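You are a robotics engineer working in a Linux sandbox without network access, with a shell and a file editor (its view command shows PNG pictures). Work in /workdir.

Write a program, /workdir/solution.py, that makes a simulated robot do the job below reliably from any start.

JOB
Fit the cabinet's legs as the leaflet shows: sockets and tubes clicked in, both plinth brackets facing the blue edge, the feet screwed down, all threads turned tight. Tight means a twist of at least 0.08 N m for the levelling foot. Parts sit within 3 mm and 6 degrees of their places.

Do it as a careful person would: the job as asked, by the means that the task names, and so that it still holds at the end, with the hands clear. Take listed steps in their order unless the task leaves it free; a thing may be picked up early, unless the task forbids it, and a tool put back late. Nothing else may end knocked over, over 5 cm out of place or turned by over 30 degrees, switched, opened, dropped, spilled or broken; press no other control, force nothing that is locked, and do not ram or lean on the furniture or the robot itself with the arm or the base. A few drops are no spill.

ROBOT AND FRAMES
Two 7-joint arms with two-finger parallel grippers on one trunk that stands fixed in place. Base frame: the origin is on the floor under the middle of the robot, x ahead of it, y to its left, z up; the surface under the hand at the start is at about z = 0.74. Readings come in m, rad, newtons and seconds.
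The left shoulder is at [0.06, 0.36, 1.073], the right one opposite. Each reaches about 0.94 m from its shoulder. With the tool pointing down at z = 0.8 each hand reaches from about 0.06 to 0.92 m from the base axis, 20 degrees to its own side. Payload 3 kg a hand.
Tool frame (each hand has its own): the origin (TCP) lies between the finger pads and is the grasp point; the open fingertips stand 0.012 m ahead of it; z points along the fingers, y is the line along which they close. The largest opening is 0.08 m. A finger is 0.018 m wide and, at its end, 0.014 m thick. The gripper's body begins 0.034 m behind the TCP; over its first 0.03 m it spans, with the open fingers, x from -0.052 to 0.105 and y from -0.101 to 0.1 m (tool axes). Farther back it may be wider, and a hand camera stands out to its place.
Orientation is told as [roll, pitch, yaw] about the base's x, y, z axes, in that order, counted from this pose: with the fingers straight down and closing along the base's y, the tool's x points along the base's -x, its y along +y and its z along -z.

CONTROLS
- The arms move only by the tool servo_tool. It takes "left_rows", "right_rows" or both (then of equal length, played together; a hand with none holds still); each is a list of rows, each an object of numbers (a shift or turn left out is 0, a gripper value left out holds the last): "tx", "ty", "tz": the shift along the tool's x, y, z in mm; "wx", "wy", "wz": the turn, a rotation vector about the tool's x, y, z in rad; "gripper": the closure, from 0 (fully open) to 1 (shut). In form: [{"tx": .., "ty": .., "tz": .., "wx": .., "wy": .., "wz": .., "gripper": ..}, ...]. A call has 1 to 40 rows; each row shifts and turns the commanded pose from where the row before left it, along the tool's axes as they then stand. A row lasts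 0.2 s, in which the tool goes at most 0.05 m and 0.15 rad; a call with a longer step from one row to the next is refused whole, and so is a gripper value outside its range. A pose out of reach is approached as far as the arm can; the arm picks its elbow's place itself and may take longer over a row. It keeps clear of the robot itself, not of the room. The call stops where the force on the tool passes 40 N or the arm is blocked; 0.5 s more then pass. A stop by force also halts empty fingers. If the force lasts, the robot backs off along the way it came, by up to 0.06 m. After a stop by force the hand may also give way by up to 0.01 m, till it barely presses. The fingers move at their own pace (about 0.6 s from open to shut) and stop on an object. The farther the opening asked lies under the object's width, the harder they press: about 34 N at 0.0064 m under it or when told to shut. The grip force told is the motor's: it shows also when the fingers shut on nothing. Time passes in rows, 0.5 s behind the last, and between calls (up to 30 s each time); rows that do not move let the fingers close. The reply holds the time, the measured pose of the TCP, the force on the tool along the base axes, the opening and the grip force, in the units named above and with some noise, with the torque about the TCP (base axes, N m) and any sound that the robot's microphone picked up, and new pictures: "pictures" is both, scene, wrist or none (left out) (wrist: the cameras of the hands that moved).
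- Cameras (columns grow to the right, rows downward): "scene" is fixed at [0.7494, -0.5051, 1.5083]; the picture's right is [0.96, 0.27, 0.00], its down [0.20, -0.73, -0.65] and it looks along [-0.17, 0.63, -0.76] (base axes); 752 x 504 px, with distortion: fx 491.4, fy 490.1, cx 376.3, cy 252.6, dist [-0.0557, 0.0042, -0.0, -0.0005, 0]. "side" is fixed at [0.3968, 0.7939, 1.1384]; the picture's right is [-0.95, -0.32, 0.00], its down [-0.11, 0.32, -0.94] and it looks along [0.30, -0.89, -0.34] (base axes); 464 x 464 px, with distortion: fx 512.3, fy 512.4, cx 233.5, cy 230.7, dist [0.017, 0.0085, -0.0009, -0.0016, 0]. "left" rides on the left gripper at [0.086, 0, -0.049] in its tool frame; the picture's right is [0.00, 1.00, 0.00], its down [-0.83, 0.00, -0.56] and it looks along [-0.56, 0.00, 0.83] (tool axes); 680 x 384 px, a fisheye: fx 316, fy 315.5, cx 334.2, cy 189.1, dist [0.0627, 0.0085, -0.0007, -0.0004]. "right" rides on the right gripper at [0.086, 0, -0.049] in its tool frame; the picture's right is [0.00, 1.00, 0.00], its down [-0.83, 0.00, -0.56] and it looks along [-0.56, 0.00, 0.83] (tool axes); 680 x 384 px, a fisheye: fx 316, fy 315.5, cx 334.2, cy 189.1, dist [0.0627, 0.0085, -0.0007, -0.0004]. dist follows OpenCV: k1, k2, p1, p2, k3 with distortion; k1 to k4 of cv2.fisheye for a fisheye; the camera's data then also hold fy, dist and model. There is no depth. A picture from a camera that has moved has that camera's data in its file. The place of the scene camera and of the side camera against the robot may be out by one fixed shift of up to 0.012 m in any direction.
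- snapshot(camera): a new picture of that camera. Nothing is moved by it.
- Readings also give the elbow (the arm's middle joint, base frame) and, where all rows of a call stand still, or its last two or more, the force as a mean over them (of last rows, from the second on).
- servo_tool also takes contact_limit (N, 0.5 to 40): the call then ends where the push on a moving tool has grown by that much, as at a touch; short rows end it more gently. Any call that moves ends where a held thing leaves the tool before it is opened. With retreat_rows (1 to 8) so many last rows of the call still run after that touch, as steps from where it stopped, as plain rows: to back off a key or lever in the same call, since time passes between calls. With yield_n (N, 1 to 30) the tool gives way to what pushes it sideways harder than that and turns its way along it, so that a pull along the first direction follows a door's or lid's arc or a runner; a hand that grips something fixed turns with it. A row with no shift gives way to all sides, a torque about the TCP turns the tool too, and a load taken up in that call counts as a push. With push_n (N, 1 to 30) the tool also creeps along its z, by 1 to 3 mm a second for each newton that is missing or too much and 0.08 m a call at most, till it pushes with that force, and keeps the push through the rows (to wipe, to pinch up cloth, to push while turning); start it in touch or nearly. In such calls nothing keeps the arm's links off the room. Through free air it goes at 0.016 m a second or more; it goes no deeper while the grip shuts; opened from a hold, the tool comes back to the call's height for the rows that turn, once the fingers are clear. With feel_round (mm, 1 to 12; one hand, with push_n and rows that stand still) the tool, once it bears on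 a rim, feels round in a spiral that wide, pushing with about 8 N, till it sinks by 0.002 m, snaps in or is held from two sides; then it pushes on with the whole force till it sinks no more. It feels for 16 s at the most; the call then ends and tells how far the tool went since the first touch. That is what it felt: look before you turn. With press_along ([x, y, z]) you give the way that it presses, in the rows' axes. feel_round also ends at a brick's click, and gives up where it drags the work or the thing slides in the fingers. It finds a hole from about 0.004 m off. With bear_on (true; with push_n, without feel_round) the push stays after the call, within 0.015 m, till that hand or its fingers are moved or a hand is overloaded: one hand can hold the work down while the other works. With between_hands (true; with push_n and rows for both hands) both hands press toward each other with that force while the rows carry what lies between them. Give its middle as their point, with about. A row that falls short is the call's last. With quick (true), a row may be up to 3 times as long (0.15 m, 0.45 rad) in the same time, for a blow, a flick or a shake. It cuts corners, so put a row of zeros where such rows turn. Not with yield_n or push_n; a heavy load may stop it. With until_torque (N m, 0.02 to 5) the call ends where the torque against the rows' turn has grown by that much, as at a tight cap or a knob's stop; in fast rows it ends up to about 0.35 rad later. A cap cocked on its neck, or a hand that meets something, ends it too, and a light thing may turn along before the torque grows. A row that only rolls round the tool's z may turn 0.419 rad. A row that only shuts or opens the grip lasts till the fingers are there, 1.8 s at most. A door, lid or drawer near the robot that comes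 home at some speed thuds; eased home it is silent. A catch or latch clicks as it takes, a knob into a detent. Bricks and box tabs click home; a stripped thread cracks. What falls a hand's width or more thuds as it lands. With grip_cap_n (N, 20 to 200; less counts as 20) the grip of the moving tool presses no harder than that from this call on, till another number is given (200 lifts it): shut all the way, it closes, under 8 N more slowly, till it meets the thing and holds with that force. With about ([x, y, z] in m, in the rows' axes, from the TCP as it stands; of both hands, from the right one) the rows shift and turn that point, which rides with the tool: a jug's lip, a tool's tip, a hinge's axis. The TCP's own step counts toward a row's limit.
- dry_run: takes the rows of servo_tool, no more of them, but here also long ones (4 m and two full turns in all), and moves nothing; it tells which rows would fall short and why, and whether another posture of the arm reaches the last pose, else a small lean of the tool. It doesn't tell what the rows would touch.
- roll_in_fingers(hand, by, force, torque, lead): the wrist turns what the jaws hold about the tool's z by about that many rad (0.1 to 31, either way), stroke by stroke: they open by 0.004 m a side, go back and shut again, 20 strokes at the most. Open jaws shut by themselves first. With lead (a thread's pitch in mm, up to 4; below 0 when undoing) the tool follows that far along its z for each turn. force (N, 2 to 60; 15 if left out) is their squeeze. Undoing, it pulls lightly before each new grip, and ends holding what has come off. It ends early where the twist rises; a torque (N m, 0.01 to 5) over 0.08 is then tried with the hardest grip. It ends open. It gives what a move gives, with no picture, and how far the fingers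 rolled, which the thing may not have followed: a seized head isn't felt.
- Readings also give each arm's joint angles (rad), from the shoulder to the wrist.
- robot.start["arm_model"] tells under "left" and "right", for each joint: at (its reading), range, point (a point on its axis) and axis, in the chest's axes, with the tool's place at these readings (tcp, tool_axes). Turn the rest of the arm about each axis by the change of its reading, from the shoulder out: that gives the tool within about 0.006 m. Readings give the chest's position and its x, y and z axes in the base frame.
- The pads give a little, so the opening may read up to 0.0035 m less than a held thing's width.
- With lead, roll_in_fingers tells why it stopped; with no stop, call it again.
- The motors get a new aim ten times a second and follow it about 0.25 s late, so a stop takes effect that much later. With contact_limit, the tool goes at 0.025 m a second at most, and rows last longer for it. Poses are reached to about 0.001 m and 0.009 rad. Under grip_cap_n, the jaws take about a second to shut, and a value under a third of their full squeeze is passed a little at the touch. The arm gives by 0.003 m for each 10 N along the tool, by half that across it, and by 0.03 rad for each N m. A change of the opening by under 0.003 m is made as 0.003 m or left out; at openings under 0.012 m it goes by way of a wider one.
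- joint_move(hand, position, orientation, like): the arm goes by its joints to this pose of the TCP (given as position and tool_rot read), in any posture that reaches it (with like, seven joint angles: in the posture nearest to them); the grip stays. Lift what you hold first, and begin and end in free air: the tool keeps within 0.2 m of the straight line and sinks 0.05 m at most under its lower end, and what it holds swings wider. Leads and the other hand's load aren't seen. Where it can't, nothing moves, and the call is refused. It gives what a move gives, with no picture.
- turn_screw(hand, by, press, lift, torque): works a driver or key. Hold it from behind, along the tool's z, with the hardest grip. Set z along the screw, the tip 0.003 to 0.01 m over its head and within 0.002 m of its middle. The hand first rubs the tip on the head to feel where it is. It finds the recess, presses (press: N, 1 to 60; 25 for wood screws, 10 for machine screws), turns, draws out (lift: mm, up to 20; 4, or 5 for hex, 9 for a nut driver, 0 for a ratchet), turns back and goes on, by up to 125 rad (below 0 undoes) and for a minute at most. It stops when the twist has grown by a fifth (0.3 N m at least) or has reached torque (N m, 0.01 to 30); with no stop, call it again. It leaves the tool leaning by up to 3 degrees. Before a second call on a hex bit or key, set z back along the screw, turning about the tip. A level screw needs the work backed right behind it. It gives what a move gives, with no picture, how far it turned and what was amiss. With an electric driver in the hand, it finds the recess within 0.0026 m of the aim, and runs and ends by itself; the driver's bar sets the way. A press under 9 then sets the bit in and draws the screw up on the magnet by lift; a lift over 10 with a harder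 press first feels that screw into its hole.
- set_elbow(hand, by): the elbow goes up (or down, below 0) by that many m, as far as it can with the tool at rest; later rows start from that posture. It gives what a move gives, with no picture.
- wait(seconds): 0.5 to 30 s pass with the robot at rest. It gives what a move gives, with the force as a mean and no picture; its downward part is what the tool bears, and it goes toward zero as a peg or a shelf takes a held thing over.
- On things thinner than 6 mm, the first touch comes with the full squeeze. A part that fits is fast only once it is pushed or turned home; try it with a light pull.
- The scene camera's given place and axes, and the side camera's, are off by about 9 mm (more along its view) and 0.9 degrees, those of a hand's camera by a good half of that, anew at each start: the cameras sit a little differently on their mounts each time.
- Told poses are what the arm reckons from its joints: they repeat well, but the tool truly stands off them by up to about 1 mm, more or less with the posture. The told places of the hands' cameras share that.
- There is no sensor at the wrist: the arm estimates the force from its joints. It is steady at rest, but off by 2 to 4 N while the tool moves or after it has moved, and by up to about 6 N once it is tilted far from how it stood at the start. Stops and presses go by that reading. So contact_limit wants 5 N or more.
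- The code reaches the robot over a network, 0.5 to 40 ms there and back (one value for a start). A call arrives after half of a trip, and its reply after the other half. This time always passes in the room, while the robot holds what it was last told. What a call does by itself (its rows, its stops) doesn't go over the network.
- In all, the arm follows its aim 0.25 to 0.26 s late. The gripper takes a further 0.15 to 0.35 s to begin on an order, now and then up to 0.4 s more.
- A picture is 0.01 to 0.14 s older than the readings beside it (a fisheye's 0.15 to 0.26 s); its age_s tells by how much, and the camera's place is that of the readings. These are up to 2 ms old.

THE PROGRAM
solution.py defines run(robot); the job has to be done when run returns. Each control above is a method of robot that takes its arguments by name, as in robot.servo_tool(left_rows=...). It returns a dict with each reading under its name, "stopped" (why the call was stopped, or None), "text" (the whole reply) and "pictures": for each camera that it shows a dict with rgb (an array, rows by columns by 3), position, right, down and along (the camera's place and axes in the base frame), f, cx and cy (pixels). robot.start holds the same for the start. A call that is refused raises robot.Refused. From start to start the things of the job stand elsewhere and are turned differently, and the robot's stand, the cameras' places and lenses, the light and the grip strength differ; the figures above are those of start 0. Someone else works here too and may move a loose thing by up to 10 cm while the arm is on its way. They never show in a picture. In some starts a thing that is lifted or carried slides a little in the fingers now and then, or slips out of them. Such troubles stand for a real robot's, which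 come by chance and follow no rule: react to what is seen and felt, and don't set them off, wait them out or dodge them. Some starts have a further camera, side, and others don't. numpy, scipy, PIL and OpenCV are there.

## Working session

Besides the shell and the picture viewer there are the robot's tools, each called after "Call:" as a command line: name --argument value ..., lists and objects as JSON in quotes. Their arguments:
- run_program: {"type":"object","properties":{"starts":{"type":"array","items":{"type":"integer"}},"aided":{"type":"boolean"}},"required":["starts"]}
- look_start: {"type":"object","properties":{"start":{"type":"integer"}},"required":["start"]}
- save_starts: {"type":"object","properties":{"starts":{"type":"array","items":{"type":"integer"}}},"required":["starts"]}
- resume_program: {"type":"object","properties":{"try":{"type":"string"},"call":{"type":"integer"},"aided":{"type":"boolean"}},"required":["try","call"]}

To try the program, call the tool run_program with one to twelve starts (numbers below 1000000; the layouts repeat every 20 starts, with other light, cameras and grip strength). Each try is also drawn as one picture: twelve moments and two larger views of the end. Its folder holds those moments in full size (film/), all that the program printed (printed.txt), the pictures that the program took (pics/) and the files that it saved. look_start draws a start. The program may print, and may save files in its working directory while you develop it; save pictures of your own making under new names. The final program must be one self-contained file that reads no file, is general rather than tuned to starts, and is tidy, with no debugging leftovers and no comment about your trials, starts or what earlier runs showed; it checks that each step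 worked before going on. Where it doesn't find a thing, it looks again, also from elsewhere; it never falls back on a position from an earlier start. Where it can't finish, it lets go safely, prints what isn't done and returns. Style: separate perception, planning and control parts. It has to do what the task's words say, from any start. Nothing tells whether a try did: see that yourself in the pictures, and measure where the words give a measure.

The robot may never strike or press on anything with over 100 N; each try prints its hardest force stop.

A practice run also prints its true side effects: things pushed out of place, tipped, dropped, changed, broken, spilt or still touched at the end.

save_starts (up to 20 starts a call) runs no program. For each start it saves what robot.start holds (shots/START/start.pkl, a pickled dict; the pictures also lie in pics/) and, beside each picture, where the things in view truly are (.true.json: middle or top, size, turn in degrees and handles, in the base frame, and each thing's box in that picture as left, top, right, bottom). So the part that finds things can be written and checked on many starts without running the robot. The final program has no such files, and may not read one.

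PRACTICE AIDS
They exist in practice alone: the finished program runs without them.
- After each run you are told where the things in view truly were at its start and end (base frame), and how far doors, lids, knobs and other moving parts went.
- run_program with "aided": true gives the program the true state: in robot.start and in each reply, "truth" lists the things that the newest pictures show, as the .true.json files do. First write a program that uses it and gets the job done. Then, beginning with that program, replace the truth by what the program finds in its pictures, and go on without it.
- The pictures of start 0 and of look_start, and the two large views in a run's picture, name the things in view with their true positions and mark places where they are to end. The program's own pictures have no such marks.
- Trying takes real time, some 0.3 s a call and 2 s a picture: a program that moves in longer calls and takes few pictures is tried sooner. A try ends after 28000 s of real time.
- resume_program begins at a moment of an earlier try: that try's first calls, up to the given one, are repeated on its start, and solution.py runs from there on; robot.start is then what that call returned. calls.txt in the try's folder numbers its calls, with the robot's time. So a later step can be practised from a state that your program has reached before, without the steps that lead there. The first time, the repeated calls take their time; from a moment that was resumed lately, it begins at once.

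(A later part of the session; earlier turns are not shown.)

```bash
cd /workdir; cat src/2_perception.py
```

```text
# ======================================================================================
# Perception: the hand cameras, the panel and the poses of parts
# ======================================================================================

class View:
    """A hand camera's picture with its lens, its pose and the fingers that show in it."""

    def __init__(self, picture, tool, gap, correction):
        u, _, vt = np.linalg.svd(np.array([picture[k] for k in ("right", "down", "along")], float).T)
        self.told = Pose(np.array(picture["position"], float), u @ vt)
        self.pose = self.told @ correction
        self.tool = tool
        self.fingers = Part(Shape("fingers", fingers(gap - 0.004) + fingers(gap + 0.004)), tool)
        self.focal = np.array([picture["f"], picture.get("fy", picture["f"])])
        self.centre = np.array([picture["cx"], picture["cy"]])
        self.bend = [float(k) for k in picture["dist"][:4]]
        self.raw = np.asarray(picture["rgb"])[..., :3]
        self.size = np.array(self.raw.shape[1::-1])

    def shift(self, by):
        self.told, self.pose, self.tool = (pose.shifted(by) for pose in (self.told, self.pose, self.tool))
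        self.fingers.pose = self.tool

    def _stretch(self, angle):
        k, square = self.bend, angle * angle
        return 1 + square * (k[0] + square * (k[1] + square * (k[2] + square * k[3])))

    def project(self, points, pose=None):
        q = (pose or self.pose).local(points)
        off = np.sqrt(q[..., 0] ** 2 + q[..., 1] ** 2) + 1e-9
        angle = np.minimum(np.arctan2(off, q[..., 2]), 1.6)
        return q[..., :2] * (angle * self._stretch(angle) / off)[..., None] * self.focal + self.centre

    def rays(self, pixels):
        flat = (pixels - self.centre) / self.focal
        off = np.linalg.norm(flat, axis=-1, keepdims=True) + 1e-9
        angle = off
        for _ in range(6):
            angle = off / self._stretch(angle)
        return np.concatenate([flat / off * np.sin(angle), np.cos(angle)], -1) @ self.pose.R.T

    def on_level(self, pixels, z):
        rays = self.rays(pixels)
        return self.pose.p + rays * ((z - self.pose.p[2]) / np.minimum(rays[..., 2:], -1e-3))

    def shows(self, pixels, border=3):
        return ((pixels >= border) & (pixels < self.size - border - 1)).all(-1)

    def cover(self, parts, grow=0):
        """Mask of the pixels that these parts take up."""
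        mask = np.zeros(self.raw.shape[:2], np.uint8)
        for part in parts:
            for solid in part.shape.solids:
                pixels = self.project(part.pose(solid.skin(0.012)))
                if self.shows(pixels).any():
                    cv2.fillConvexPoly(mask, cv2.convexHull(np.round(pixels).astype(np.int32)), 1)
        return cv2.dilate(mask, np.ones((2 * grow + 1,) * 2, np.uint8)) > 0

    @cached_property
    def rgb(self):
        """The picture, lightly smoothed, with white at about 1."""
        smooth = cv2.GaussianBlur(self.raw.astype(np.float32), (0, 0), 0.7)
        return smooth / max(float(np.percentile(smooth[..., 1], 97)), 60.0)

    def channel(self, shape):
        """The colour in which a shape stands out best against wood."""
        return self.rgb[..., 2] if shape.pale else 0.7 * self.rgb[..., 0] + 0.3 * self.rgb[..., 1]


def sample(image, pixels):
    return ndimage.map_coordinates(image, [pixels[..., 1], pixels[..., 0]], order=1, mode="nearest")


def ramp(value, zero, one):
    return np.clip((value - zero) / (one - zero), 0, 1)


# ---- the panel and the cameras' mounts ----

def dark_spots(view):
    """Middles of the small dark spots that have white all round."""
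    light = view.rgb.min(2)
    around = cv2.morphologyEx(light, cv2.MORPH_CLOSE, np.ones((41, 41), np.uint8))
    depth = ramp(light / (around + 1e-3), 0.8, 0.55)
    labels, _ = ndimage.label((depth > 0.5) & (around > 0.55))
    spots = []
    for index, (rows, cols) in enumerate(ndimage.find_objects(labels), 1):
        if min(rows.start, cols.start) < 8 or max(rows.stop - rows.start, cols.stop - cols.start) > 40:
            continue
        patch = slice(rows.start - 8, rows.stop + 8), slice(cols.start - 8, cols.stop + 8)
        away = ndimage.distance_transform_edt(labels[patch] != index)
        rim = (light[patch] / around[patch])[(away > 4) & (away < 8)]
        if (away == 0).sum() >= 12 and rim.size and rim.min() > 0.78:
            row, col = ndimage.center_of_mass(depth[patch] * (away < 3))
            spots.append((patch[1].start + col, patch[0].start + row))
    return np.array(spots).reshape(-1, 2)


def blue_edge_score(view, panel):
    """How blue the panel's +x edge would be in this view."""
    strip = np.array([[[x, y, 0.0] for x in np.arange(0.115, 0.155, 0.003)] for y in np.linspace(-0.1, 0.1, 9)])
    pixels = view.project(panel(strip))
    blue = sample(view.rgb[..., 2] - view.rgb[..., 0], pixels) * view.shows(pixels)
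    return float(np.median(blue.max(1)))


def find_panel(view):
    """The panel's pose from its four holes and its blue edge, or None."""
    spots = dark_spots(view)
    rough = view.on_level(spots, TABLE_TOP + 2 * PANEL_THICKNESS)
    near = [i for i in range(len(spots)) if apart(rough[i], view.pose.p) < 0.7][:16]
    best, least = None, 1.5
    for four in map(list, combinations(near, 4)):
        middle = rough[four].mean(0)
        if np.abs(np.linalg.norm(rough[four] - middle, axis=1) / np.linalg.norm(HOLES[0]) - 1).max() > 0.25:
            continue
        for corner in rough[four]:
            guess = Pose(middle, turn((heading(corner - middle) - heading(HOLES[0])) * Z))
            seen = spots[four][np.linalg.norm(guess(HOLES)[:, None] - rough[four], axis=2).argmin(1)]
            fit = least_squares(lambda v: (view.project(Pose(v[:3], turn(v[3] * Z))(HOLES)) - seen).ravel(),
                                np.r_[middle, heading(guess.R[:, 0])], x_scale=0.01)
            panel, error = Pose(fit.x[:3], turn(fit.x[3] * Z)), np.sqrt(np.mean(fit.fun ** 2))
            if error < least and blue_edge_score(view, panel) > 0.12:
                best, least = panel, error
    return best


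def calibrate(views, panel):
    """Fit a camera's error on its mount and the panel's pose to the holes in several views."""
    spots = [dark_spots(view) for view in views]

    def unpack(v):
        return Pose(v[:3], turn(v[3:6])), Pose(panel.p + v[6:9], turn(v[9] * Z) @ panel.R)

    def misses(v):
        correction, moved = unpack(v)
        for view, seen in zip(views, spots):
            for pixel in view.project(moved(HOLES), view.told @ correction) if len(seen) else ():
                yield min(seen - pixel, key=np.linalg.norm)

    spread = np.array([0.006] * 3 + [0.01] * 3 + [0.03] * 3 + [0.1])
    v = np.zeros(10)
    for gate in (35, 6, 2.5):
        used = np.linalg.norm(list(misses(v)), axis=1) < gate
        v = least_squares(lambda v: np.r_[np.array(list(misses(v)))[used].ravel(), 0.4 * v / spread],
                          v, x_scale=spread, loss="soft_l1", f_scale=gate / 4).x
    if used.sum() < 12:
        raise Setback("too few holes seen to calibrate the camera")
    correction, panel = unpack(v)
    for view in views:
        view.pose = view.told @ correction
    return correction, panel


# ---- fitting a shape's edges to pictures ----

def contour(part, view, others):
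    """The edges of a part that should show in a view.

    Gives their points (part's frame), their pixels, their normals in the picture and the
    sign of the step in brightness along each normal (0 where it may be either).
    """
    eye = view.pose.p
    step = 4 * np.linalg.norm(part.middle - eye) / view.focal[0]
    lines = [line for solid in part.shape.solids for line in solid.edges(part.pose.local(eye), step)]
    points, tangents = (np.vstack(column) for column in zip(*lines))
    pixels = view.project(part.pose(points))
    along = unit(view.project(part.pose(points + 1e-4 * tangents)) - pixels)
    normals = along[:, ::-1] * (1, -1)
    depth = np.linalg.norm(part.pose(points) - eye, axis=1)
    others = [o for o in others + [view.fingers] if o is not part]
    keep, hits, shades = view.shows(pixels, 6), [], []
    for side in (-1, 1):
        rays = view.rays(pixels + 0.25 * side * normals)
        hit = part.cast(eye, rays)
        upward = part.distance(eye + rays * np.minimum(hit, 9)[:, None] + 1e-5 * Z) / 1e-5
        hits.append(hit)
        shades.append(np.where(hit < 9, np.clip(upward, 0, 1), 0.5 if part.shape.pale else 2.0))
    contrast = shades[1] - shades[0]
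    keep &= (np.abs(np.minimum(*hits) - depth) < 0.006) & (np.abs(contrast) > 0.45)
    outline = np.maximum(*hits) > 9
    unsure = np.maximum(*shades) < 0.7
    for side, hit in zip((-1, 1), hits):
        rays = view.rays(pixels[keep] + 3 * side * normals[keep])
        blocked = np.zeros(len(rays), bool)
        for other in others:
            reach = other.cast(eye, rays)
            blocked |= reach < depth[keep] - 0.005
            unsure[keep] |= (reach < 9) & (other.shape.name != "wood")
            if other.shape.length and other.shape.pale == part.shape.pale or other is view.fingers:
                blocked |= (reach < 9) & (hit[keep] > 9)
        keep[keep] = ~blocked
    signs = np.sign(contrast) * ~(part.shape.pale & outline & unsure)
    return points[keep], pixels[keep], normals[keep], signs[keep], outline[keep]


def nearest_edges(image, pixels, normals, signs, window):
    """For each pixel, the offset along its normal of the best edge, and that edge's strength."""
    offsets = np.arange(-window - 1, window + 1.01, 0.5)
    lines = pixels[:, None] + offsets[:, None] * normals[:, None]
    sideways = (normals[:, ::-1] * (1, -1))[:, None]
    profile = sum(sample(image, lines + k * sideways) for k in (-1, 0, 1)) / 3
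    slope = profile[:, 2:] - profile[:, :-2]
    slope = np.where(signs[:, None] == 0, np.abs(slope), slope * signs[:, None])
    before, at, after = slope[:, :-2], slope[:, 1:-1], slope[:, 2:]
    strength = np.where((at >= before) & (at > after), at / (profile[:, 2:-2] + 0.15), 0)
    best = (np.sqrt(np.maximum(strength, 0)) * np.exp(-0.5 * (offsets[2:-2] / window) ** 2)).argmax(1)
    pick = np.arange(len(pixels)), best
    nudge = 0.25 * (before[pick] - after[pick]) / np.minimum(before[pick] - 2 * at[pick] + after[pick], -1e-6)
    return offsets[2:-2][best] + np.clip(nudge, -0.25, 0.25), strength[pick]


def refine(part, views, others, spread, axes=np.eye(3), pivot=None, windows=(6, 3, 2)):
    """Move a part so that its edges meet those in the pictures.

    spread tells how far it may be off along and about the axes. Gives the pose and the
    share of its outline that the pictures bear out.
    """
    spread, pivot = np.array(spread, float), part.middle if pivot is None else pivot
    others = [other for other in others if other is not part]
    images = [view.channel(part.shape) for view in views]

    def moved(v):
        return part.pose.turned(turn(axes @ (v * spread)[3:]), pivot).shifted(axes @ (v * spread)[:3])

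    def misfit(v):
        pose = moved(v)
        return np.concatenate([((view.project(pose(points)) - found) * normals).sum(1)
                               for view, points, found, normals in marks])

    v = np.zeros(6)
    for window in windows:
        marks, strengths, counts = [], [], []
        for view, image in zip(views, images):
            points, pixels, normals, signs, outline = contour(part.at(moved(v)), view, others)
            offsets, strength = nearest_edges(image, pixels, normals, signs, window)
            marks.append((view, points, pixels + offsets[:, None] * normals, normals))
            strengths.append(strength)
            counts.append(outline | part.shape.pale)
        strength, counts = np.concatenate(strengths), np.concatenate(counts)
        trust = ramp(strength, 0.02, 0.12)
        if (trust > 0).sum() < 12:
            return part.pose, 0.0
        for _ in range(3):
            error = misfit(v)
            slopes = np.stack([(misfit(v + 1e-3 * d) - error) / 1e-3 for d in np.eye(6)], 1)
            weighted = slopes.T * (trust / (1 + (3 * error / window) ** 2))
            v = v - np.linalg.solve(weighted @ slopes + np.eye(6), weighted @ error + v)
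    met = (np.abs(misfit(v)) < 1.3) & (strength > 0.03)
    return moved(v), float(met[counts].sum() / max(counts.sum(), 20))
```

```bash
cd /workdir; cat src/3_search.py
```

```text
# ---- searching for parts ----

def evidence(view, pale):
    """Per pixel, from 0 to 1, how much it looks like a dark part, or like a pale part's lit edge."""
    red, green, blue = np.moveaxis(cv2.GaussianBlur(view.rgb, (0, 0), 0.8), 2, 0)
    warmth = np.log((red + 0.03) / (blue + 0.03))
    middling = (green > 0.3) & (green < 0.85)
    warmth -= np.percentile(warmth[middling], 75) if middling.any() else 0.6
    if pale:
        rise = blue - cv2.erode(blue, np.ones((7, 7), np.uint8))
        return ramp(warmth, -0.17, -0.30) * ramp(green, 0.42, 0.55) * ramp(rise, 0.06, 0.16)
    limit = np.interp(green, (0.05, 0.1, 0.2, 0.3, 0.52, 0.62), (0.5, 0.15, -0.08, -0.25, -0.36, -0.9))
    return ramp(limit - warmth, -0.06, 0.06) * ramp(warmth, -1.0, -0.8)


class Volume:
    """A grid round a place: how well all views agree that each cell holds an unknown part."""
    CELL = 0.003

    def __init__(self, views, known, centre, pale):
        self.low = np.array([centre[0] - 0.25, centre[1] - 0.25, TABLE_TOP - 0.015])
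        size = np.ceil(np.array([0.5, 0.5, 0.24]) / self.CELL).astype(int)
        cells = self.low + self.CELL * np.moveaxis(np.indices(size), 0, -1).reshape(size[0], -1, 3)
        total, seen = np.full(cells.shape[:2], 0.2, np.float32), np.ones(cells.shape[:2], np.float32)
        for view in views:
            free = (~view.cover(known + [view.fingers], 2)).astype(np.float32)
            layers = np.dstack([evidence(view, pale).astype(np.float32) * free, free])
            looked = cv2.remap(layers, view.project(cells).astype(np.float32), None, cv2.INTER_LINEAR)
            total += looked[..., 0]
            seen += looked[..., 1]
        self.sharp = ((total / np.maximum(seen, 3.5)) ** 2).reshape(size)
        self.soft = ndimage.gaussian_filter(self.sharp, 0.004 / self.CELL)

    def at(self, points, sharp):
        index = np.round((points - self.low) / self.CELL).astype(int)
        flat = np.ravel_multi_index(np.moveaxis(index, -1, 0), self.sharp.shape, mode="clip")
        return (self.sharp if sharp else self.soft).ravel()[flat]

    def lumps(self, most):
        """Middles of part-sized lumps, the clearest first."""
        coarse, cell = self.soft[::2, ::2, ::2], 2 * self.CELL
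        lump = ndimage.gaussian_filter(coarse, 0.010 / cell) - ndimage.gaussian_filter(coarse, 0.025 / cell)
        lump[..., :4] = 0
        peaks = np.argwhere((lump == ndimage.maximum_filter(lump, 7)) & (lump > 0.01))
        return self.low + cell * peaks[np.argsort(-lump[tuple(peaks.T)])[:most]]


def probes(shape):
    """Points about the shape's middle where a volume should be full, and where it should be empty."""
    chance = np.random.default_rng(0)
    if shape.pale:
        full = np.vstack([points for solid in shape.solids for points, _ in solid.edges(Z, 0.004)])
        around = full + 0.008 * unit(chance.normal(size=full.shape))
    else:
        full = shape.skin[np.abs(shape.distance(shape.skin)) < 1e-4]
        full = full - 0.002 * unit(full * (1, 1, 0))
        around = np.vstack([full + 0.010 * unit(full * (1, 1, 0)), full + 0.008 * Z, full - 0.008 * Z])
    around = around[shape.distance(around) > 0.005]
    return [chance.permutation(points)[:count] - shape.length / 2 * Z for points, count in ((full, 110), (around, 60))]


def swarm(shape, volume, centre, axis, play):
    """The pose near a place, with its axis within play of the given one, that best fills the volume."""
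    chance, (full, empty) = np.random.default_rng(1), probes(shape)
    count, kept = (2400, 60) if shape.pale else (600, 30)

    def jolt(size):
        return turn(chance.normal(size=(count, 3)) * size)

    middles = centre + chance.uniform(-0.03, 0.03, (count, 3))
    turns = jolt(play) @ swing(Z, axis) @ turn(chance.uniform(-np.pi, np.pi, (count, 1)) * Z)
    for stage, stride in enumerate(0.009 * 0.72 ** np.arange(8)):
        arms = [points @ turns.transpose(0, 2, 1) for points in (full, empty)]
        filled, beside = (volume.at(middles[:, None] + arm, stage > 3) for arm in arms)
        heights = arms[0][..., 2] - arms[0][..., 2].min(1, keepdims=True)
        weights = (heights > 0.012) + 1e-3 if shape.pale else np.ones_like(heights)
        scores = (filled * weights).sum(1) / weights.sum(1) - 0.6 * beside.mean(1)
        scores[middles[:, 2] + arms[0][..., 2].min(1) < TABLE_TOP - 0.008] = -1
        order = np.argsort(-scores)[:kept]
        best = Pose(middles[order[0]], turns[order[0]]) @ Pose(-shape.length / 2 * Z), scores[order[0]]
        parents = np.resize(order, count)
        middles = middles[parents] + chance.normal(size=(count, 3)) * stride
        turns = jolt(stride * 40 * np.array([play > 0, play > 0, 1])) @ turns[parents]
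    return best


def look_for(shape, volume, centre, views, others, fallen):
    """The best fit of a shape to a lump, standing or in any pose, with the share of outline borne out."""
    axes = [unit(np.array(v, float)) for v in product((-1, 0, 1), repeat=3) if sum(map(abs, v)) in (1, 3)]
    guesses = [swarm(shape, volume, centre, axis, 0.35 * fallen) for axis in (axes if fallen else [Z])]
    guesses.sort(key=lambda guess: -guess[1])
    spread = [0.01] * 3 + [0.2 * fallen] * 2 + [0.2]
    fits = [refine(Part(shape, pose), views, others, spread, windows=(8, 5, 3, 2))
            for pose, score in guesses[:5] if score > 0.05]
    pose, support = max(fits, key=lambda fit: fit[1], default=(None, 0.0))
    return Part(shape, pose), support


def find_in_hand(held, view, others):
    """The pose of a held part, which may have slid between the pads or swung about them."""
    tool = view.tool

    def tried(slide, swung, windows):
        guess = held.pose.turned(turn(swung * tool.R[:, 1]), tool.p).shifted(-slide * Z)
        return refine(held.at(guess), [view], others, (0.004, 0.0007, 0.004, 0.005, 0.08, 0.1), tool.R, tool.p, windows)

    pose, support = tried(0, 0, (4, 3, 2))
    if support < 0.9:
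        slid = max((tried(slide, swung, (12, 6, 3, 2))
                    for slide, swung in product((0, 0.006, 0.012), (0, -0.15, 0.15, -0.35, 0.35))), key=lambda f: f[1])
        if slid[1] > support + 0.1:
            return slid
    return pose, support


def plausible(part, parts, furniture):
    """Whether a part could be there: close to something that carries it, and not inside anything."""
    gaps = np.min([thing.distance(part.points) - 0.002 for thing in parts]
                  + [thing.distance(part.points) + 0.004 for thing in furniture], axis=0)
    return gaps.min() < 0.03 and np.mean(gaps < 0) < 0.4


def find_parts(views, known, furniture, wanted, places, fallen):
    """Standing or fallen parts near some places, beyond the known ones; wanted counts the missing ones."""
    found = []
    for pale in (False, True):
        shapes, fits = [shape for shape, count in wanted.items() if count > 0 and shape.pale == pale], []
        for place in places if shapes else ():
            volume = Volume(views, known + found, place, pale)
            lumps = [lump for lump in volume.lumps(30) if all(thing.distance(lump) > -0.01 for thing in furniture)]
            for lump in lumps[:4 if fallen else 20]:
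                sure = [part for part, support in fits if support > 0.8]
                if all(part.distance(lump) > 0.01 and np.linalg.norm(part.middle - lump) > 0.02 for part in sure):
                    fits += [look_for(shape, volume, lump, views, known + found + furniture, fallen) for shape in shapes]
        for part, support in sorted(fits, key=lambda fit: -fit[1]):
            if (support > 0.55 and sum(other.shape is part.shape for other in found) < wanted[part.shape]
                    and plausible(part, known + found, furniture)):
                found.append(part)
    return found
```

```bash
cd /workdir; cat src/4_planning.py
```

```text
# ======================================================================================
# Planning: what stands where, how to grip it, where to take it and by which way
# ======================================================================================

MOST_LEAN = np.radians(56)   # of the hand from straight down
MARGINS = (0.012, 0.004)     # room for the hand: wished for, and the least
BACK_OFF = 0.06              # from where a grip is approached, and a part is held over its place


@dataclass(eq=False)
class Leg:
    name: str
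    base: np.ndarray         # middle of its hole at the panel's top
    needs: list              # the shapes that it gets, in order
    fitted: list = field(default_factory=list)


class Scene:
    """What is known of the panel, the parts and the things round them."""

    def __init__(self, panel):
        self.panel = panel
        self.legs = [Leg(f"leg {i + 1}", panel(hole), [s for s in KIT if s is not BRACKET or hole[0] > 0])
                     for i, hole in enumerate(HOLES)]
        self.loose = []
        self.furniture = []
        self.furnish()

    def furnish(self):
        """Model what carries the kit from where its parts stand, and keep off the leaflet behind it."""
        def block(half, top, pose, name="wood"):
            return Part(Shape(name, (Box((-half[0], half[0]), (-half[1], half[1]), (top - 0.12, top)),)), pose)

        spots = [self.panel.local(part.pose.p)[:2] for part in self.loose]
        low = np.min([-PANEL_HALF - 0.03] + [spot - 0.045 for spot in spots], axis=0)
        high = np.max([PANEL_HALF + 0.03] + [spot + 0.045 for spot in spots], axis=0)
        slope = turn(-0.9 * Y)
        behind = self.panel.p + 0.17 * X - 2 * PANEL_THICKNESS * Z + slope @ (0.2 * X)
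        self.furniture = [block((2, 2), 0, Pose(TABLE_TOP * Z)),
                          block((high - low) / 2, -PANEL_THICKNESS, self.panel @ Pose(np.r_[(low + high) / 2, 0])),
                          block(PANEL_HALF + 0.018, -0.006, self.panel),
                          block(PANEL_HALF, 0, self.panel, "panel"),
                          block((0.2, 0.26), 0, Pose(behind, slope), "leaflet")]
        stands = {SOCKET: (0.045, 0.012), FOOT: (0.045, 0.022), TUBE: (0.008, 0.016)}
        for part in self.loose:
            if part.shape in stands and part.pose.tilt < 0.1:
                half, top = stands[part.shape]
                self.furniture.append(block((half, half), top, Pose(part.pose.p, self.panel.R)))

    def place(self, shape, leg, height=None):
        """The pose of a shape on a leg's axis: as fitted, or at this height over the panel."""
        return Pose(leg.base + (shape.seat if height is None else height) * Z, self.panel.R)

    def stack(self, leg):
        return [Part(shape, self.place(shape, leg)) for shape in leg.fitted]

    def parts(self, without=None):
        return ([part for part in self.loose if part is not without]
                + [part for leg in self.legs for part in self.stack(leg)])

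    def obstacles(self, without=None):
        return self.parts(without) + self.furniture

    def missing(self):
        there = [part.shape for part in self.parts()]
        return {shape: count - there.count(shape) for shape, count in KIT.items()}

    def entered(self, shape, leg):
        """The loose part of this shape that already stands in its place on the leg, if any."""
        for part in self.loose:
            if (part.shape is shape and part.pose.tilt < 0.2 and apart(part.pose.p, leg.base) < 0.005
                    and part.pose.p[2] < leg.base[2] + shape.mouth - 0.0015):
                return part
        return None

    def free(self, shape):
        taken = [self.entered(shape, leg) for leg in self.legs if shape in leg.needs and shape not in leg.fitted]
        return [part for part in self.loose if part.shape is shape and part not in taken]


def lean(tool):
    return np.pi - tool.tilt


def wrist(tool, shoulder):
    """About where the arm's wrist joint is when the tool stands so."""
    inward = (shoulder - tool.p) * (1, 1, 0)
    return tool.p - 0.207 * tool.axis + 0.088 * unit(inward - (inward @ tool.axis) * tool.axis)


@lru_cache(maxsize=None)
def hand_points(gap_mm):
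    """Points on the hand, and a factor on their distances: the fingers may pass closer."""
    tips = np.vstack([box.skin(0.007) for box in fingers(gap_mm / 1000)])
    palm = np.vstack([box.skin(0.016) for box in PALM])
    return np.vstack([tips, palm]), np.r_[np.full(len(tips), 3.0), np.ones(len(palm))]


def room(arm, tool, gap, obstacles, load=None):
    """The least distance of the hand, and of a load given in its frame, from the obstacles."""
    points, factors = hand_points(round(gap * 1000))
    if load is not None:
        points, factors = np.vstack([points, load.points]), np.r_[factors, np.ones(len(load.shape.skin))]
    points, joint, least = tool(points), wrist(tool, arm.shoulder), 0.03
    for obstacle in obstacles:
        corners = obstacle.pose(obstacle.shape.corners)
        low, high = corners.min(0) - 0.03, corners.max(0) + 0.03
        near = np.flatnonzero(points[:, 2] < high[2])
        near = near[((points[near] > low) & (points[near] < high)).all(1)]
        if len(near):
            least = min(least, (obstacle.distance(points[near]) * factors[near]).min())
        if joint[2] - 0.065 < high[2]:
            least = min(least, obstacle.distance(joint) - 0.065)
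    return least


def backed(tool, by):
    return tool.shifted(-by * tool.axis)


def clear(arm, tool, gap, obstacles, margin):
    """Whether the arm can come to this pose, and leave it, along the fingers."""
    return (arm.may_reach(tool) and arm.may_reach(backed(tool, BACK_OFF))
            and all(room(arm, backed(tool, by), gap, obstacles) > margin for by in np.linspace(0, BACK_OFF, 4)))


def route(arm, goal, gap, obstacles, load=None):
    """Poses that lead up, across at the least safe height, and down to the goal."""
    for level in np.arange(min(arm.pose.p[2], goal.p[2]), TABLE_TOP + 0.5, 0.015):
        rise, fall = (max(0, level - pose.p[2]) for pose in (arm.pose, goal))
        across = arm.between(arm.pose.shifted(rise * Z), goal.shifted(fall * Z))
        if all(room(arm, pose, gap, obstacles, load) > 0.018 for pose in across):
            return [way for way, length in ((across[:1], rise), (across, 1), ([goal], fall)) if length > 0.002]
    raise Setback("no free way for the hand")


@dataclass
class Grip:
    arm: "Arm"
    part: Part
    hold: Pose       # of the tool, in the part's frame
    width: float
    cost: float

    @property
    def tool(self):
        return self.part.pose @ self.hold

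    @property
    def opening(self):
        return min(WIDEST, self.width + 0.022)

    def fits(self, scene, margin):
        """Whether only the pads would touch the part, and nothing else is in the way."""
        return (room(self.arm, self.tool, self.width + 0.003, [self.part]) > 0.001
                and clear(self.arm, self.tool, self.opening, scene.obstacles(self.part), margin))


@dataclass
class Plan:
    grip: Grip
    goal: Pose = None    # of the part
    stops: tuple = ()    # poses that the tool has to reach after the grip


def grips(part, arms):
    """The ways to grip a part, with a cost for being askew or awkward."""
    level, found = heading(part.pose.R[2]), []
    skews = [s for s in np.radians(np.arange(-180, 180, 15)) if abs(abs(s) - part.pose.tilt) <= MOST_LEAN]
    for rank, spot in enumerate(part.shape.holds):
        for roll, skew in product(spot.rolls or level + np.radians(np.arange(0, 360, 15)), skews):
            axes = turn(roll * Z) @ turn(skew * Y) @ DOWN
            hold = Pose(np.array(spot.point) - spot.depth * axes[:, 2], axes)
            tool = part.pose @ hold
            cost = skew ** 2 + lean(tool) ** 2 + 0.4 * rank + 2 * abs(tool.R[2, 1]) + 0.5 * (abs(skew) > 0.01)
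            found += [Grip(arm, part, hold, spot.width, cost + arm.strain(tool))
                      for arm in arms if lean(tool) <= MOST_LEAN and arm.may_reach(tool)]
    return found


def cheapest(options):
    return sorted(options, key=lambda option: option.cost)


def fitting_plans(scene, arms, shape, leg):
    """Grips on free parts that also suit leading them into the leg, the best first."""
    options = [grip for part in scene.free(shape) for grip in grips(part, arms) if grip.hold.tilt >= np.pi - MOST_LEAN]
    for grip in options:
        grip.cost += 0.5 * apart(grip.part.pose.p, leg.base)
    entered = scene.place(shape, leg, shape.mouth - shape.entry - 0.003)
    over = (shape.mouth + BACK_OFF - entered.p[2] + leg.base[2]) * Z
    turns = [turn(angle * Z) for angle in np.radians(np.arange(0, 360, 15 if shape.round else 360))]
    own = scene.stack(leg)
    for margin, grip in product(MARGINS, cheapest(options)):
        arm = grip.arm
        goals = [Pose(entered.p, R @ entered.R) for R in turns]
        goals = [g for g in goals if arm.may_reach(g @ grip.hold) and arm.may_reach((g @ grip.hold).shifted(over))]
        if not goals or not grip.fits(scene, margin):
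            continue
        rest = [o for o in scene.obstacles(grip.part) if apart(o.pose.p, leg.base) > 1e-6]
        goals.sort(key=lambda g: arm.strain(g @ grip.hold) + 0.05 * abs(arm.yaw(g @ grip.hold) - arm.yaw(grip.tool)))
        for goal in goals:
            tool = goal @ grip.hold
            deepest = tool.shifted(-min(0.02, entered.p[2] - leg.base[2] - shape.seat) * Z)
            if room(arm, tool, grip.width, own) > 0.002 and clear(arm, deepest, grip.opening, rest, margin):
                yield Plan(grip, goal, (tool.shifted(over), deepest))
                break


def lowest_release(scene, grip, axes, leg):
    """How low over the panel a held part gets before the hand meets the leg."""
    shape = grip.part.shape
    heights = np.arange(shape.mouth - shape.entry, shape.seat, -0.001)
    free = [room(grip.arm, Pose(leg.base + height * Z, axes) @ grip.hold, grip.width, scene.stack(leg)) > 0.002
            for height in heights]
    return heights[max(0, (free + [False]).index(False) - 1)]


def setting_down_plans(scene, arms, shape, leg):
    """Grips and poses on the panel that leave a part more upright, or within the right arm's reach."""
    spots = sorted((np.array([x, y, 0.0]) for x, y in product(np.arange(-0.09, 0.1, 0.045), repeat=2)),
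                   key=np.linalg.norm)
    spots = [spot for spot in scene.panel(np.array(spots)) if min(apart(spot, g.base) for g in scene.legs) > 0.08]
    fitters = [arm for arm in arms if arm.may_reach(arm.facing(leg.base + 0.1 * Z))]
    options = []
    for part in scene.free(shape):
        stranded = not any(arm.may_reach(arm.facing(part.middle)) for arm in fitters)
        for grip, tilt in product(grips(part, arms), shape.rests):
            hinge = unit(np.cross(Z, part.pose.axis)) if part.pose.tilt > 0.05 else grip.tool.R[:, 1]
            axes = turn((tilt - part.pose.tilt) * hinge) @ part.pose.R
            leaning = lean(Pose(0 * Z, axes) @ grip.hold)
            if (stranded or tilt < part.pose.tilt - 0.4) and leaning <= MOST_LEAN:
                options.append((3 * tilt + leaning ** 2 + grip.cost, grip, axes))
    options.sort(key=lambda option: option[0])
    for margin, (_, grip, axes) in product(MARGINS, options):
        arm, obstacles = grip.arm, scene.obstacles(grip.part)
        lying = Pose(-axes @ (shape.length / 2 * Z), axes)
        lying = lying.shifted(-lying(shape.skin)[:, 2].min() * Z)
        on_panel = (lying @ grip.hold).shifted(scene.panel.p)
        if room(arm, on_panel, grip.opening, scene.furniture[3:4]) <= margin or not grip.fits(scene, margin):
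            continue
        goals = [Pose(spot, turn(angle * Z)) @ lying for spot in spots for angle in np.radians(np.arange(0, 360, 30))]
        goals.sort(key=lambda g: arm.strain(g @ grip.hold) + 3 * apart(g.p, scene.panel.p))
        for goal in goals:
            tool = goal @ grip.hold
            if (all(other.distance(goal(shape.skin)).min() > 0.02 for other in scene.parts(grip.part))
                    and clear(arm, tool, grip.opening, obstacles, margin)):
                yield Plan(grip, goal, (tool.shifted(BACK_OFF * Z), tool))
                break


def working_plans(scene, arms, part, straight):
    """Grips on a part where it stands; straight asks for those along its axis."""
    options = [grip for grip in grips(part, arms) if not straight or grip.hold.tilt > np.pi - 0.01]
    for grip in options:
        grip.cost += apart(grip.arm.pose.p, part.pose.p) + 0.2 * abs(grip.arm.yaw(grip.tool) - grip.arm.yaw(grip.arm.pose))
    return (Plan(grip) for margin, grip in product(MARGINS, cheapest(options)) if grip.fits(scene, margin))


def next_leg(scene, arms, shape, legs):
    """The leg to go on with: one whose part is already in, else the one with the least choice."""
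    def choice(leg):
        able = [arm for arm in arms if arm.may_reach(arm.facing(leg.base + 0.1 * Z))]
        return sum(arm.may_reach(arm.facing(part.middle)) for arm in able for part in scene.free(shape))

    return min(legs, key=lambda leg: (scene.entered(shape, leg) is None, choice(leg), leg.base[1]))
```

```bash
cd /workdir; cat src/5_control.py
```

```text
# ======================================================================================
# Control: one arm's moves, grips and pictures
# ======================================================================================

class Arm:
    """One arm. Its poses are the told ones plus an offset, which makes both arms agree."""

    def __init__(self, robot, side):
        self.robot, self.side = robot, side
        model = robot.start["arm_model"][side]
        joints = np.array(model["point"]) + robot.start["chest position"]
        self.shoulder = joints[0]
        self.upper, self.fore = np.linalg.norm(joints[3] - joints[0]), np.linalg.norm(joints[5] - joints[3])
        self.span = self.upper + self.fore - 0.012
        self.crook = np.arccos(abs(unit(joints[5] - joints[3]) @ model["axis"][4]))
        self.first_joints = [float(angle) for angle in model["at"]]
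        sense = -np.sign(np.dot(model["axis"][6], model["tool_axes"][2]))
        self.yaw_middle = sense * np.mean(model["range"][6])
        self.yaw_play = np.ptp(model["range"][6]) / 2 - 0.25
        self.offset = np.zeros(3)
        self.correction = Pose(np.zeros(3))
        self.clicked = False
        self.holding = False
        self._read(robot.start)
        self.first_view = self._view(robot.start)
        self.camera = self.pose.inverse() @ self.first_view.told

    def _read(self, reply):
        turned = Rotation.from_euler("xyz", reply[f"{self.side}_tool_rot"]).as_matrix()
        self.pose = Pose(np.array(reply[f"{self.side}_position"]) + self.offset, turned @ DOWN)
        self.gap = reply[f"{self.side}_finger_gap"]
        self.joints = reply[f"{self.side}_joint angles"]
        self.clicked |= any(sound in str(reply.get("heard")) for sound in ("snap", "click"))
        return reply

    def _view(self, reply):
        picture = dict(reply["pictures"][self.side])
        picture["position"] = np.array(picture["position"]) + self.offset
        return View(picture, self.pose, self.gap, self.correction)

    def set_offset(self, offset):
        self.pose = self.pose.shifted(offset - self.offset)
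        self.offset = offset

    # ---- what the arm can do ----

    def bearing(self, point):
        return heading(point - self.shoulder)

    def facing(self, point):
        """The pose with the fingers straight down at a point and the camera toward the shoulder."""
        return Pose(point, turn(self.bearing(point) * Z) @ DOWN)

    def yaw(self, tool):
        """The hand's turn about the vertical, counted on through the last joint's range."""
        middle = self.bearing(tool.p) + self.yaw_middle
        return middle + wrap(heading((swing(tool.axis, -Z) @ tool.R @ DOWN)[:, 0]) - middle)

    def may_reach(self, tool):
        """Whether the arm takes this pose with its elbow up and its wrist bent the usual way."""
        out = wrist(tool, self.shoulder) - self.shoulder
        length = np.linalg.norm(out)
        if not 0.25 < length < self.span:
            return False
        slope = (np.arcsin(out[2] / length) - self.crook
                 - np.arccos((self.fore ** 2 + length ** 2 - self.upper ** 2) / (2 * self.fore * length)))
        under = np.sin(slope) * unit(out * (1, 1, 0)) - np.cos(slope) * Z
        return tool.axis @ under > 0.08 and abs(self.yaw(tool) - self.bearing(tool.p) - self.yaw_middle) < self.yaw_play

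    def strain(self, tool):
        """A small cost for a hand that is turned far or stretched far."""
        stretch = np.linalg.norm(wrist(tool, self.shoulder) - self.shoulder) / self.span
        return 0.05 * (self.yaw(tool) - self.bearing(tool.p)) ** 2 + 0.3 * stretch ** 8

    def between(self, start, end, step=0.04, twist=0.14):
        """Poses from start to end, turning the way round that the last joint allows."""
        yaws = self.yaw(start), self.yaw(end)
        leans = [Rotation.from_matrix(swing(-Z, pose.axis)).as_rotvec() for pose in (start, end)]
        angle = abs(yaws[1] - yaws[0]) + np.linalg.norm(leans[1] - leans[0])
        count = int(np.ceil(max(np.linalg.norm(end.p - start.p) / step, angle / twist, 1)))
        return [Pose((1 - s) * start.p + s * end.p,
                     turn((1 - s) * leans[0] + s * leans[1]) @ turn(((1 - s) * yaws[0] + s * yaws[1]) * Z) @ DOWN)
                for s in np.linspace(0, 1, count + 1)]

    def _rows(self, stretches, step, twist=0.14):
        """Rows through each stretch of poses, with a rest after each so that no corner is cut."""
        rows, last = [], self.pose
        for stretch in stretches:
            for goal in stretch:
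                for pose in self.between(last, goal, step * 1.001, twist * 1.02)[1:]:
                    change = last.inverse() @ pose
                    values = np.r_[change.p * 1000, Rotation.from_matrix(change.R).as_rotvec()]
                    if np.abs(values).max() > 1e-6:
                        rows.append(dict(zip(("tx", "ty", "tz", "wx", "wy", "wz"), map(float, values))))
                    last = pose
            rows.append({})
        return rows

    def reaches(self, poses):
        """Ask the robot whether it gets through these poses."""
        rows = [row for row in self._rows([poses], 0.5, 1.0) if row]
        try:
            return "every row is in reach" in self.robot.dry_run(**{f"{self.side}_rows": rows})["text"]
        except self.robot.Refused:
            return False

    # ---- moving ----

    def _call(self, control, **arguments):
        try:
            reply = self._read(control(**arguments))
        except self.robot.Refused as refusal:
            raise Setback(f"a move was refused: {refusal}") from refusal
        if "left the tool" in str(reply["stopped"]):
            self.holding = False
            raise Setback("the part slipped out of the fingers")
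        return reply

    def _servo(self, rows, **options):
        return self._call(self.robot.servo_tool, **{f"{self.side}_rows": rows}, **options)

    def travel(self, stretches, step=0.04, gap=None, look=False):
        """Move through free air; with look, come to rest and give the camera's view."""
        rows = self._rows(stretches, step) + [{}] * look
        if gap is not None:
            rows[0] = dict(rows[0], gripper=1 - gap / WIDEST)
        for first in range(0, len(rows), 40):
            last = first + 40 >= len(rows)
            reply = self._servo(rows[first:first + 40], **({"pictures": "wrist"} if look and last else {}))
            if reply["stopped"]:
                raise Setback(f"the {self.side} arm was stopped on its way")
        miss = stretches[-1][-1].inverse() @ self.pose
        if np.linalg.norm(miss.p) > 0.012 or Rotation.from_matrix(miss.R).magnitude() > 0.08:
            raise Setback(f"the {self.side} arm fell short of its goal")
        return self._view(reply) if look else None

    def unwind(self, goal):
        """Go to a pose by the joints, into the posture nearest to the first one."""
        orientation = Rotation.from_matrix(goal.R @ DOWN).as_euler("xyz")
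        self._call(self.robot.joint_move, hand=self.side, position=(goal.p - self.offset).tolist(),
                   orientation=orientation.tolist(), like=self.first_joints)

    def go(self, goal, step=0.04, **options):
        return self.travel([[goal]], step, **options)

    def settle_at(self, goal, step=0.015):
        """Go to a pose and take out what is left of the error."""
        self.go(goal, step)
        for _ in range(2):
            if apart(self.pose.p, goal.p) > 0.0006:
                self.go(goal)

    def creep(self, goal, limit=8, step=0.005):
        """Go slowly, ending at a touch; tells whether the way was free."""
        rows = self._rows([[goal]], step)
        return not any(self._servo(rows[first:first + 40], contact_limit=limit)["stopped"]
                       for first in range(0, len(rows), 40))

    def set_gap(self, gap):
        self._servo([{"gripper": 1 - gap / WIDEST}])
        self.holding = False

    def close_on(self, width):
        self._servo([{"gripper": 1.0}])
        self.holding = -0.006 < self.gap - width < 0.005
        if not self.holding:
            raise Setback(f"the fingers shut to {self.gap * 1000:.0f} mm instead of {width * 1000:.0f} mm")

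    def _down(self):
        return [float(v) for v in self.pose.R.T @ -Z]

    def feel_in(self):
        """Lower the held part lightly, feeling round for the opening if it lands on the rim."""
        self._servo([{}] * 3, push_n=8, feel_round=4, press_along=self._down())

    def push(self, force):
        """Press straight down and ease off again; gives the height that the TCP got to."""
        if force <= 30:
            self._servo([{}] * 10, push_n=force, yield_n=3)
        else:
            self.creep(self.pose.shifted(-0.04 * Z), force)
        height = self.pose.p[2]
        self._servo(self._rows([[self.pose.shifted(0.03 * Z)]], 0.01))
        return height

    def screw(self, angle, torque):
        """Roll the foot in the fingers; tells whether it ended at that torque."""
        reply = self._call(self.robot.roll_in_fingers, hand=self.side, by=angle, force=15, torque=torque,
                           lead=THREAD_PITCH_MM)
        return "rose to the torque" in reply["text"]
```

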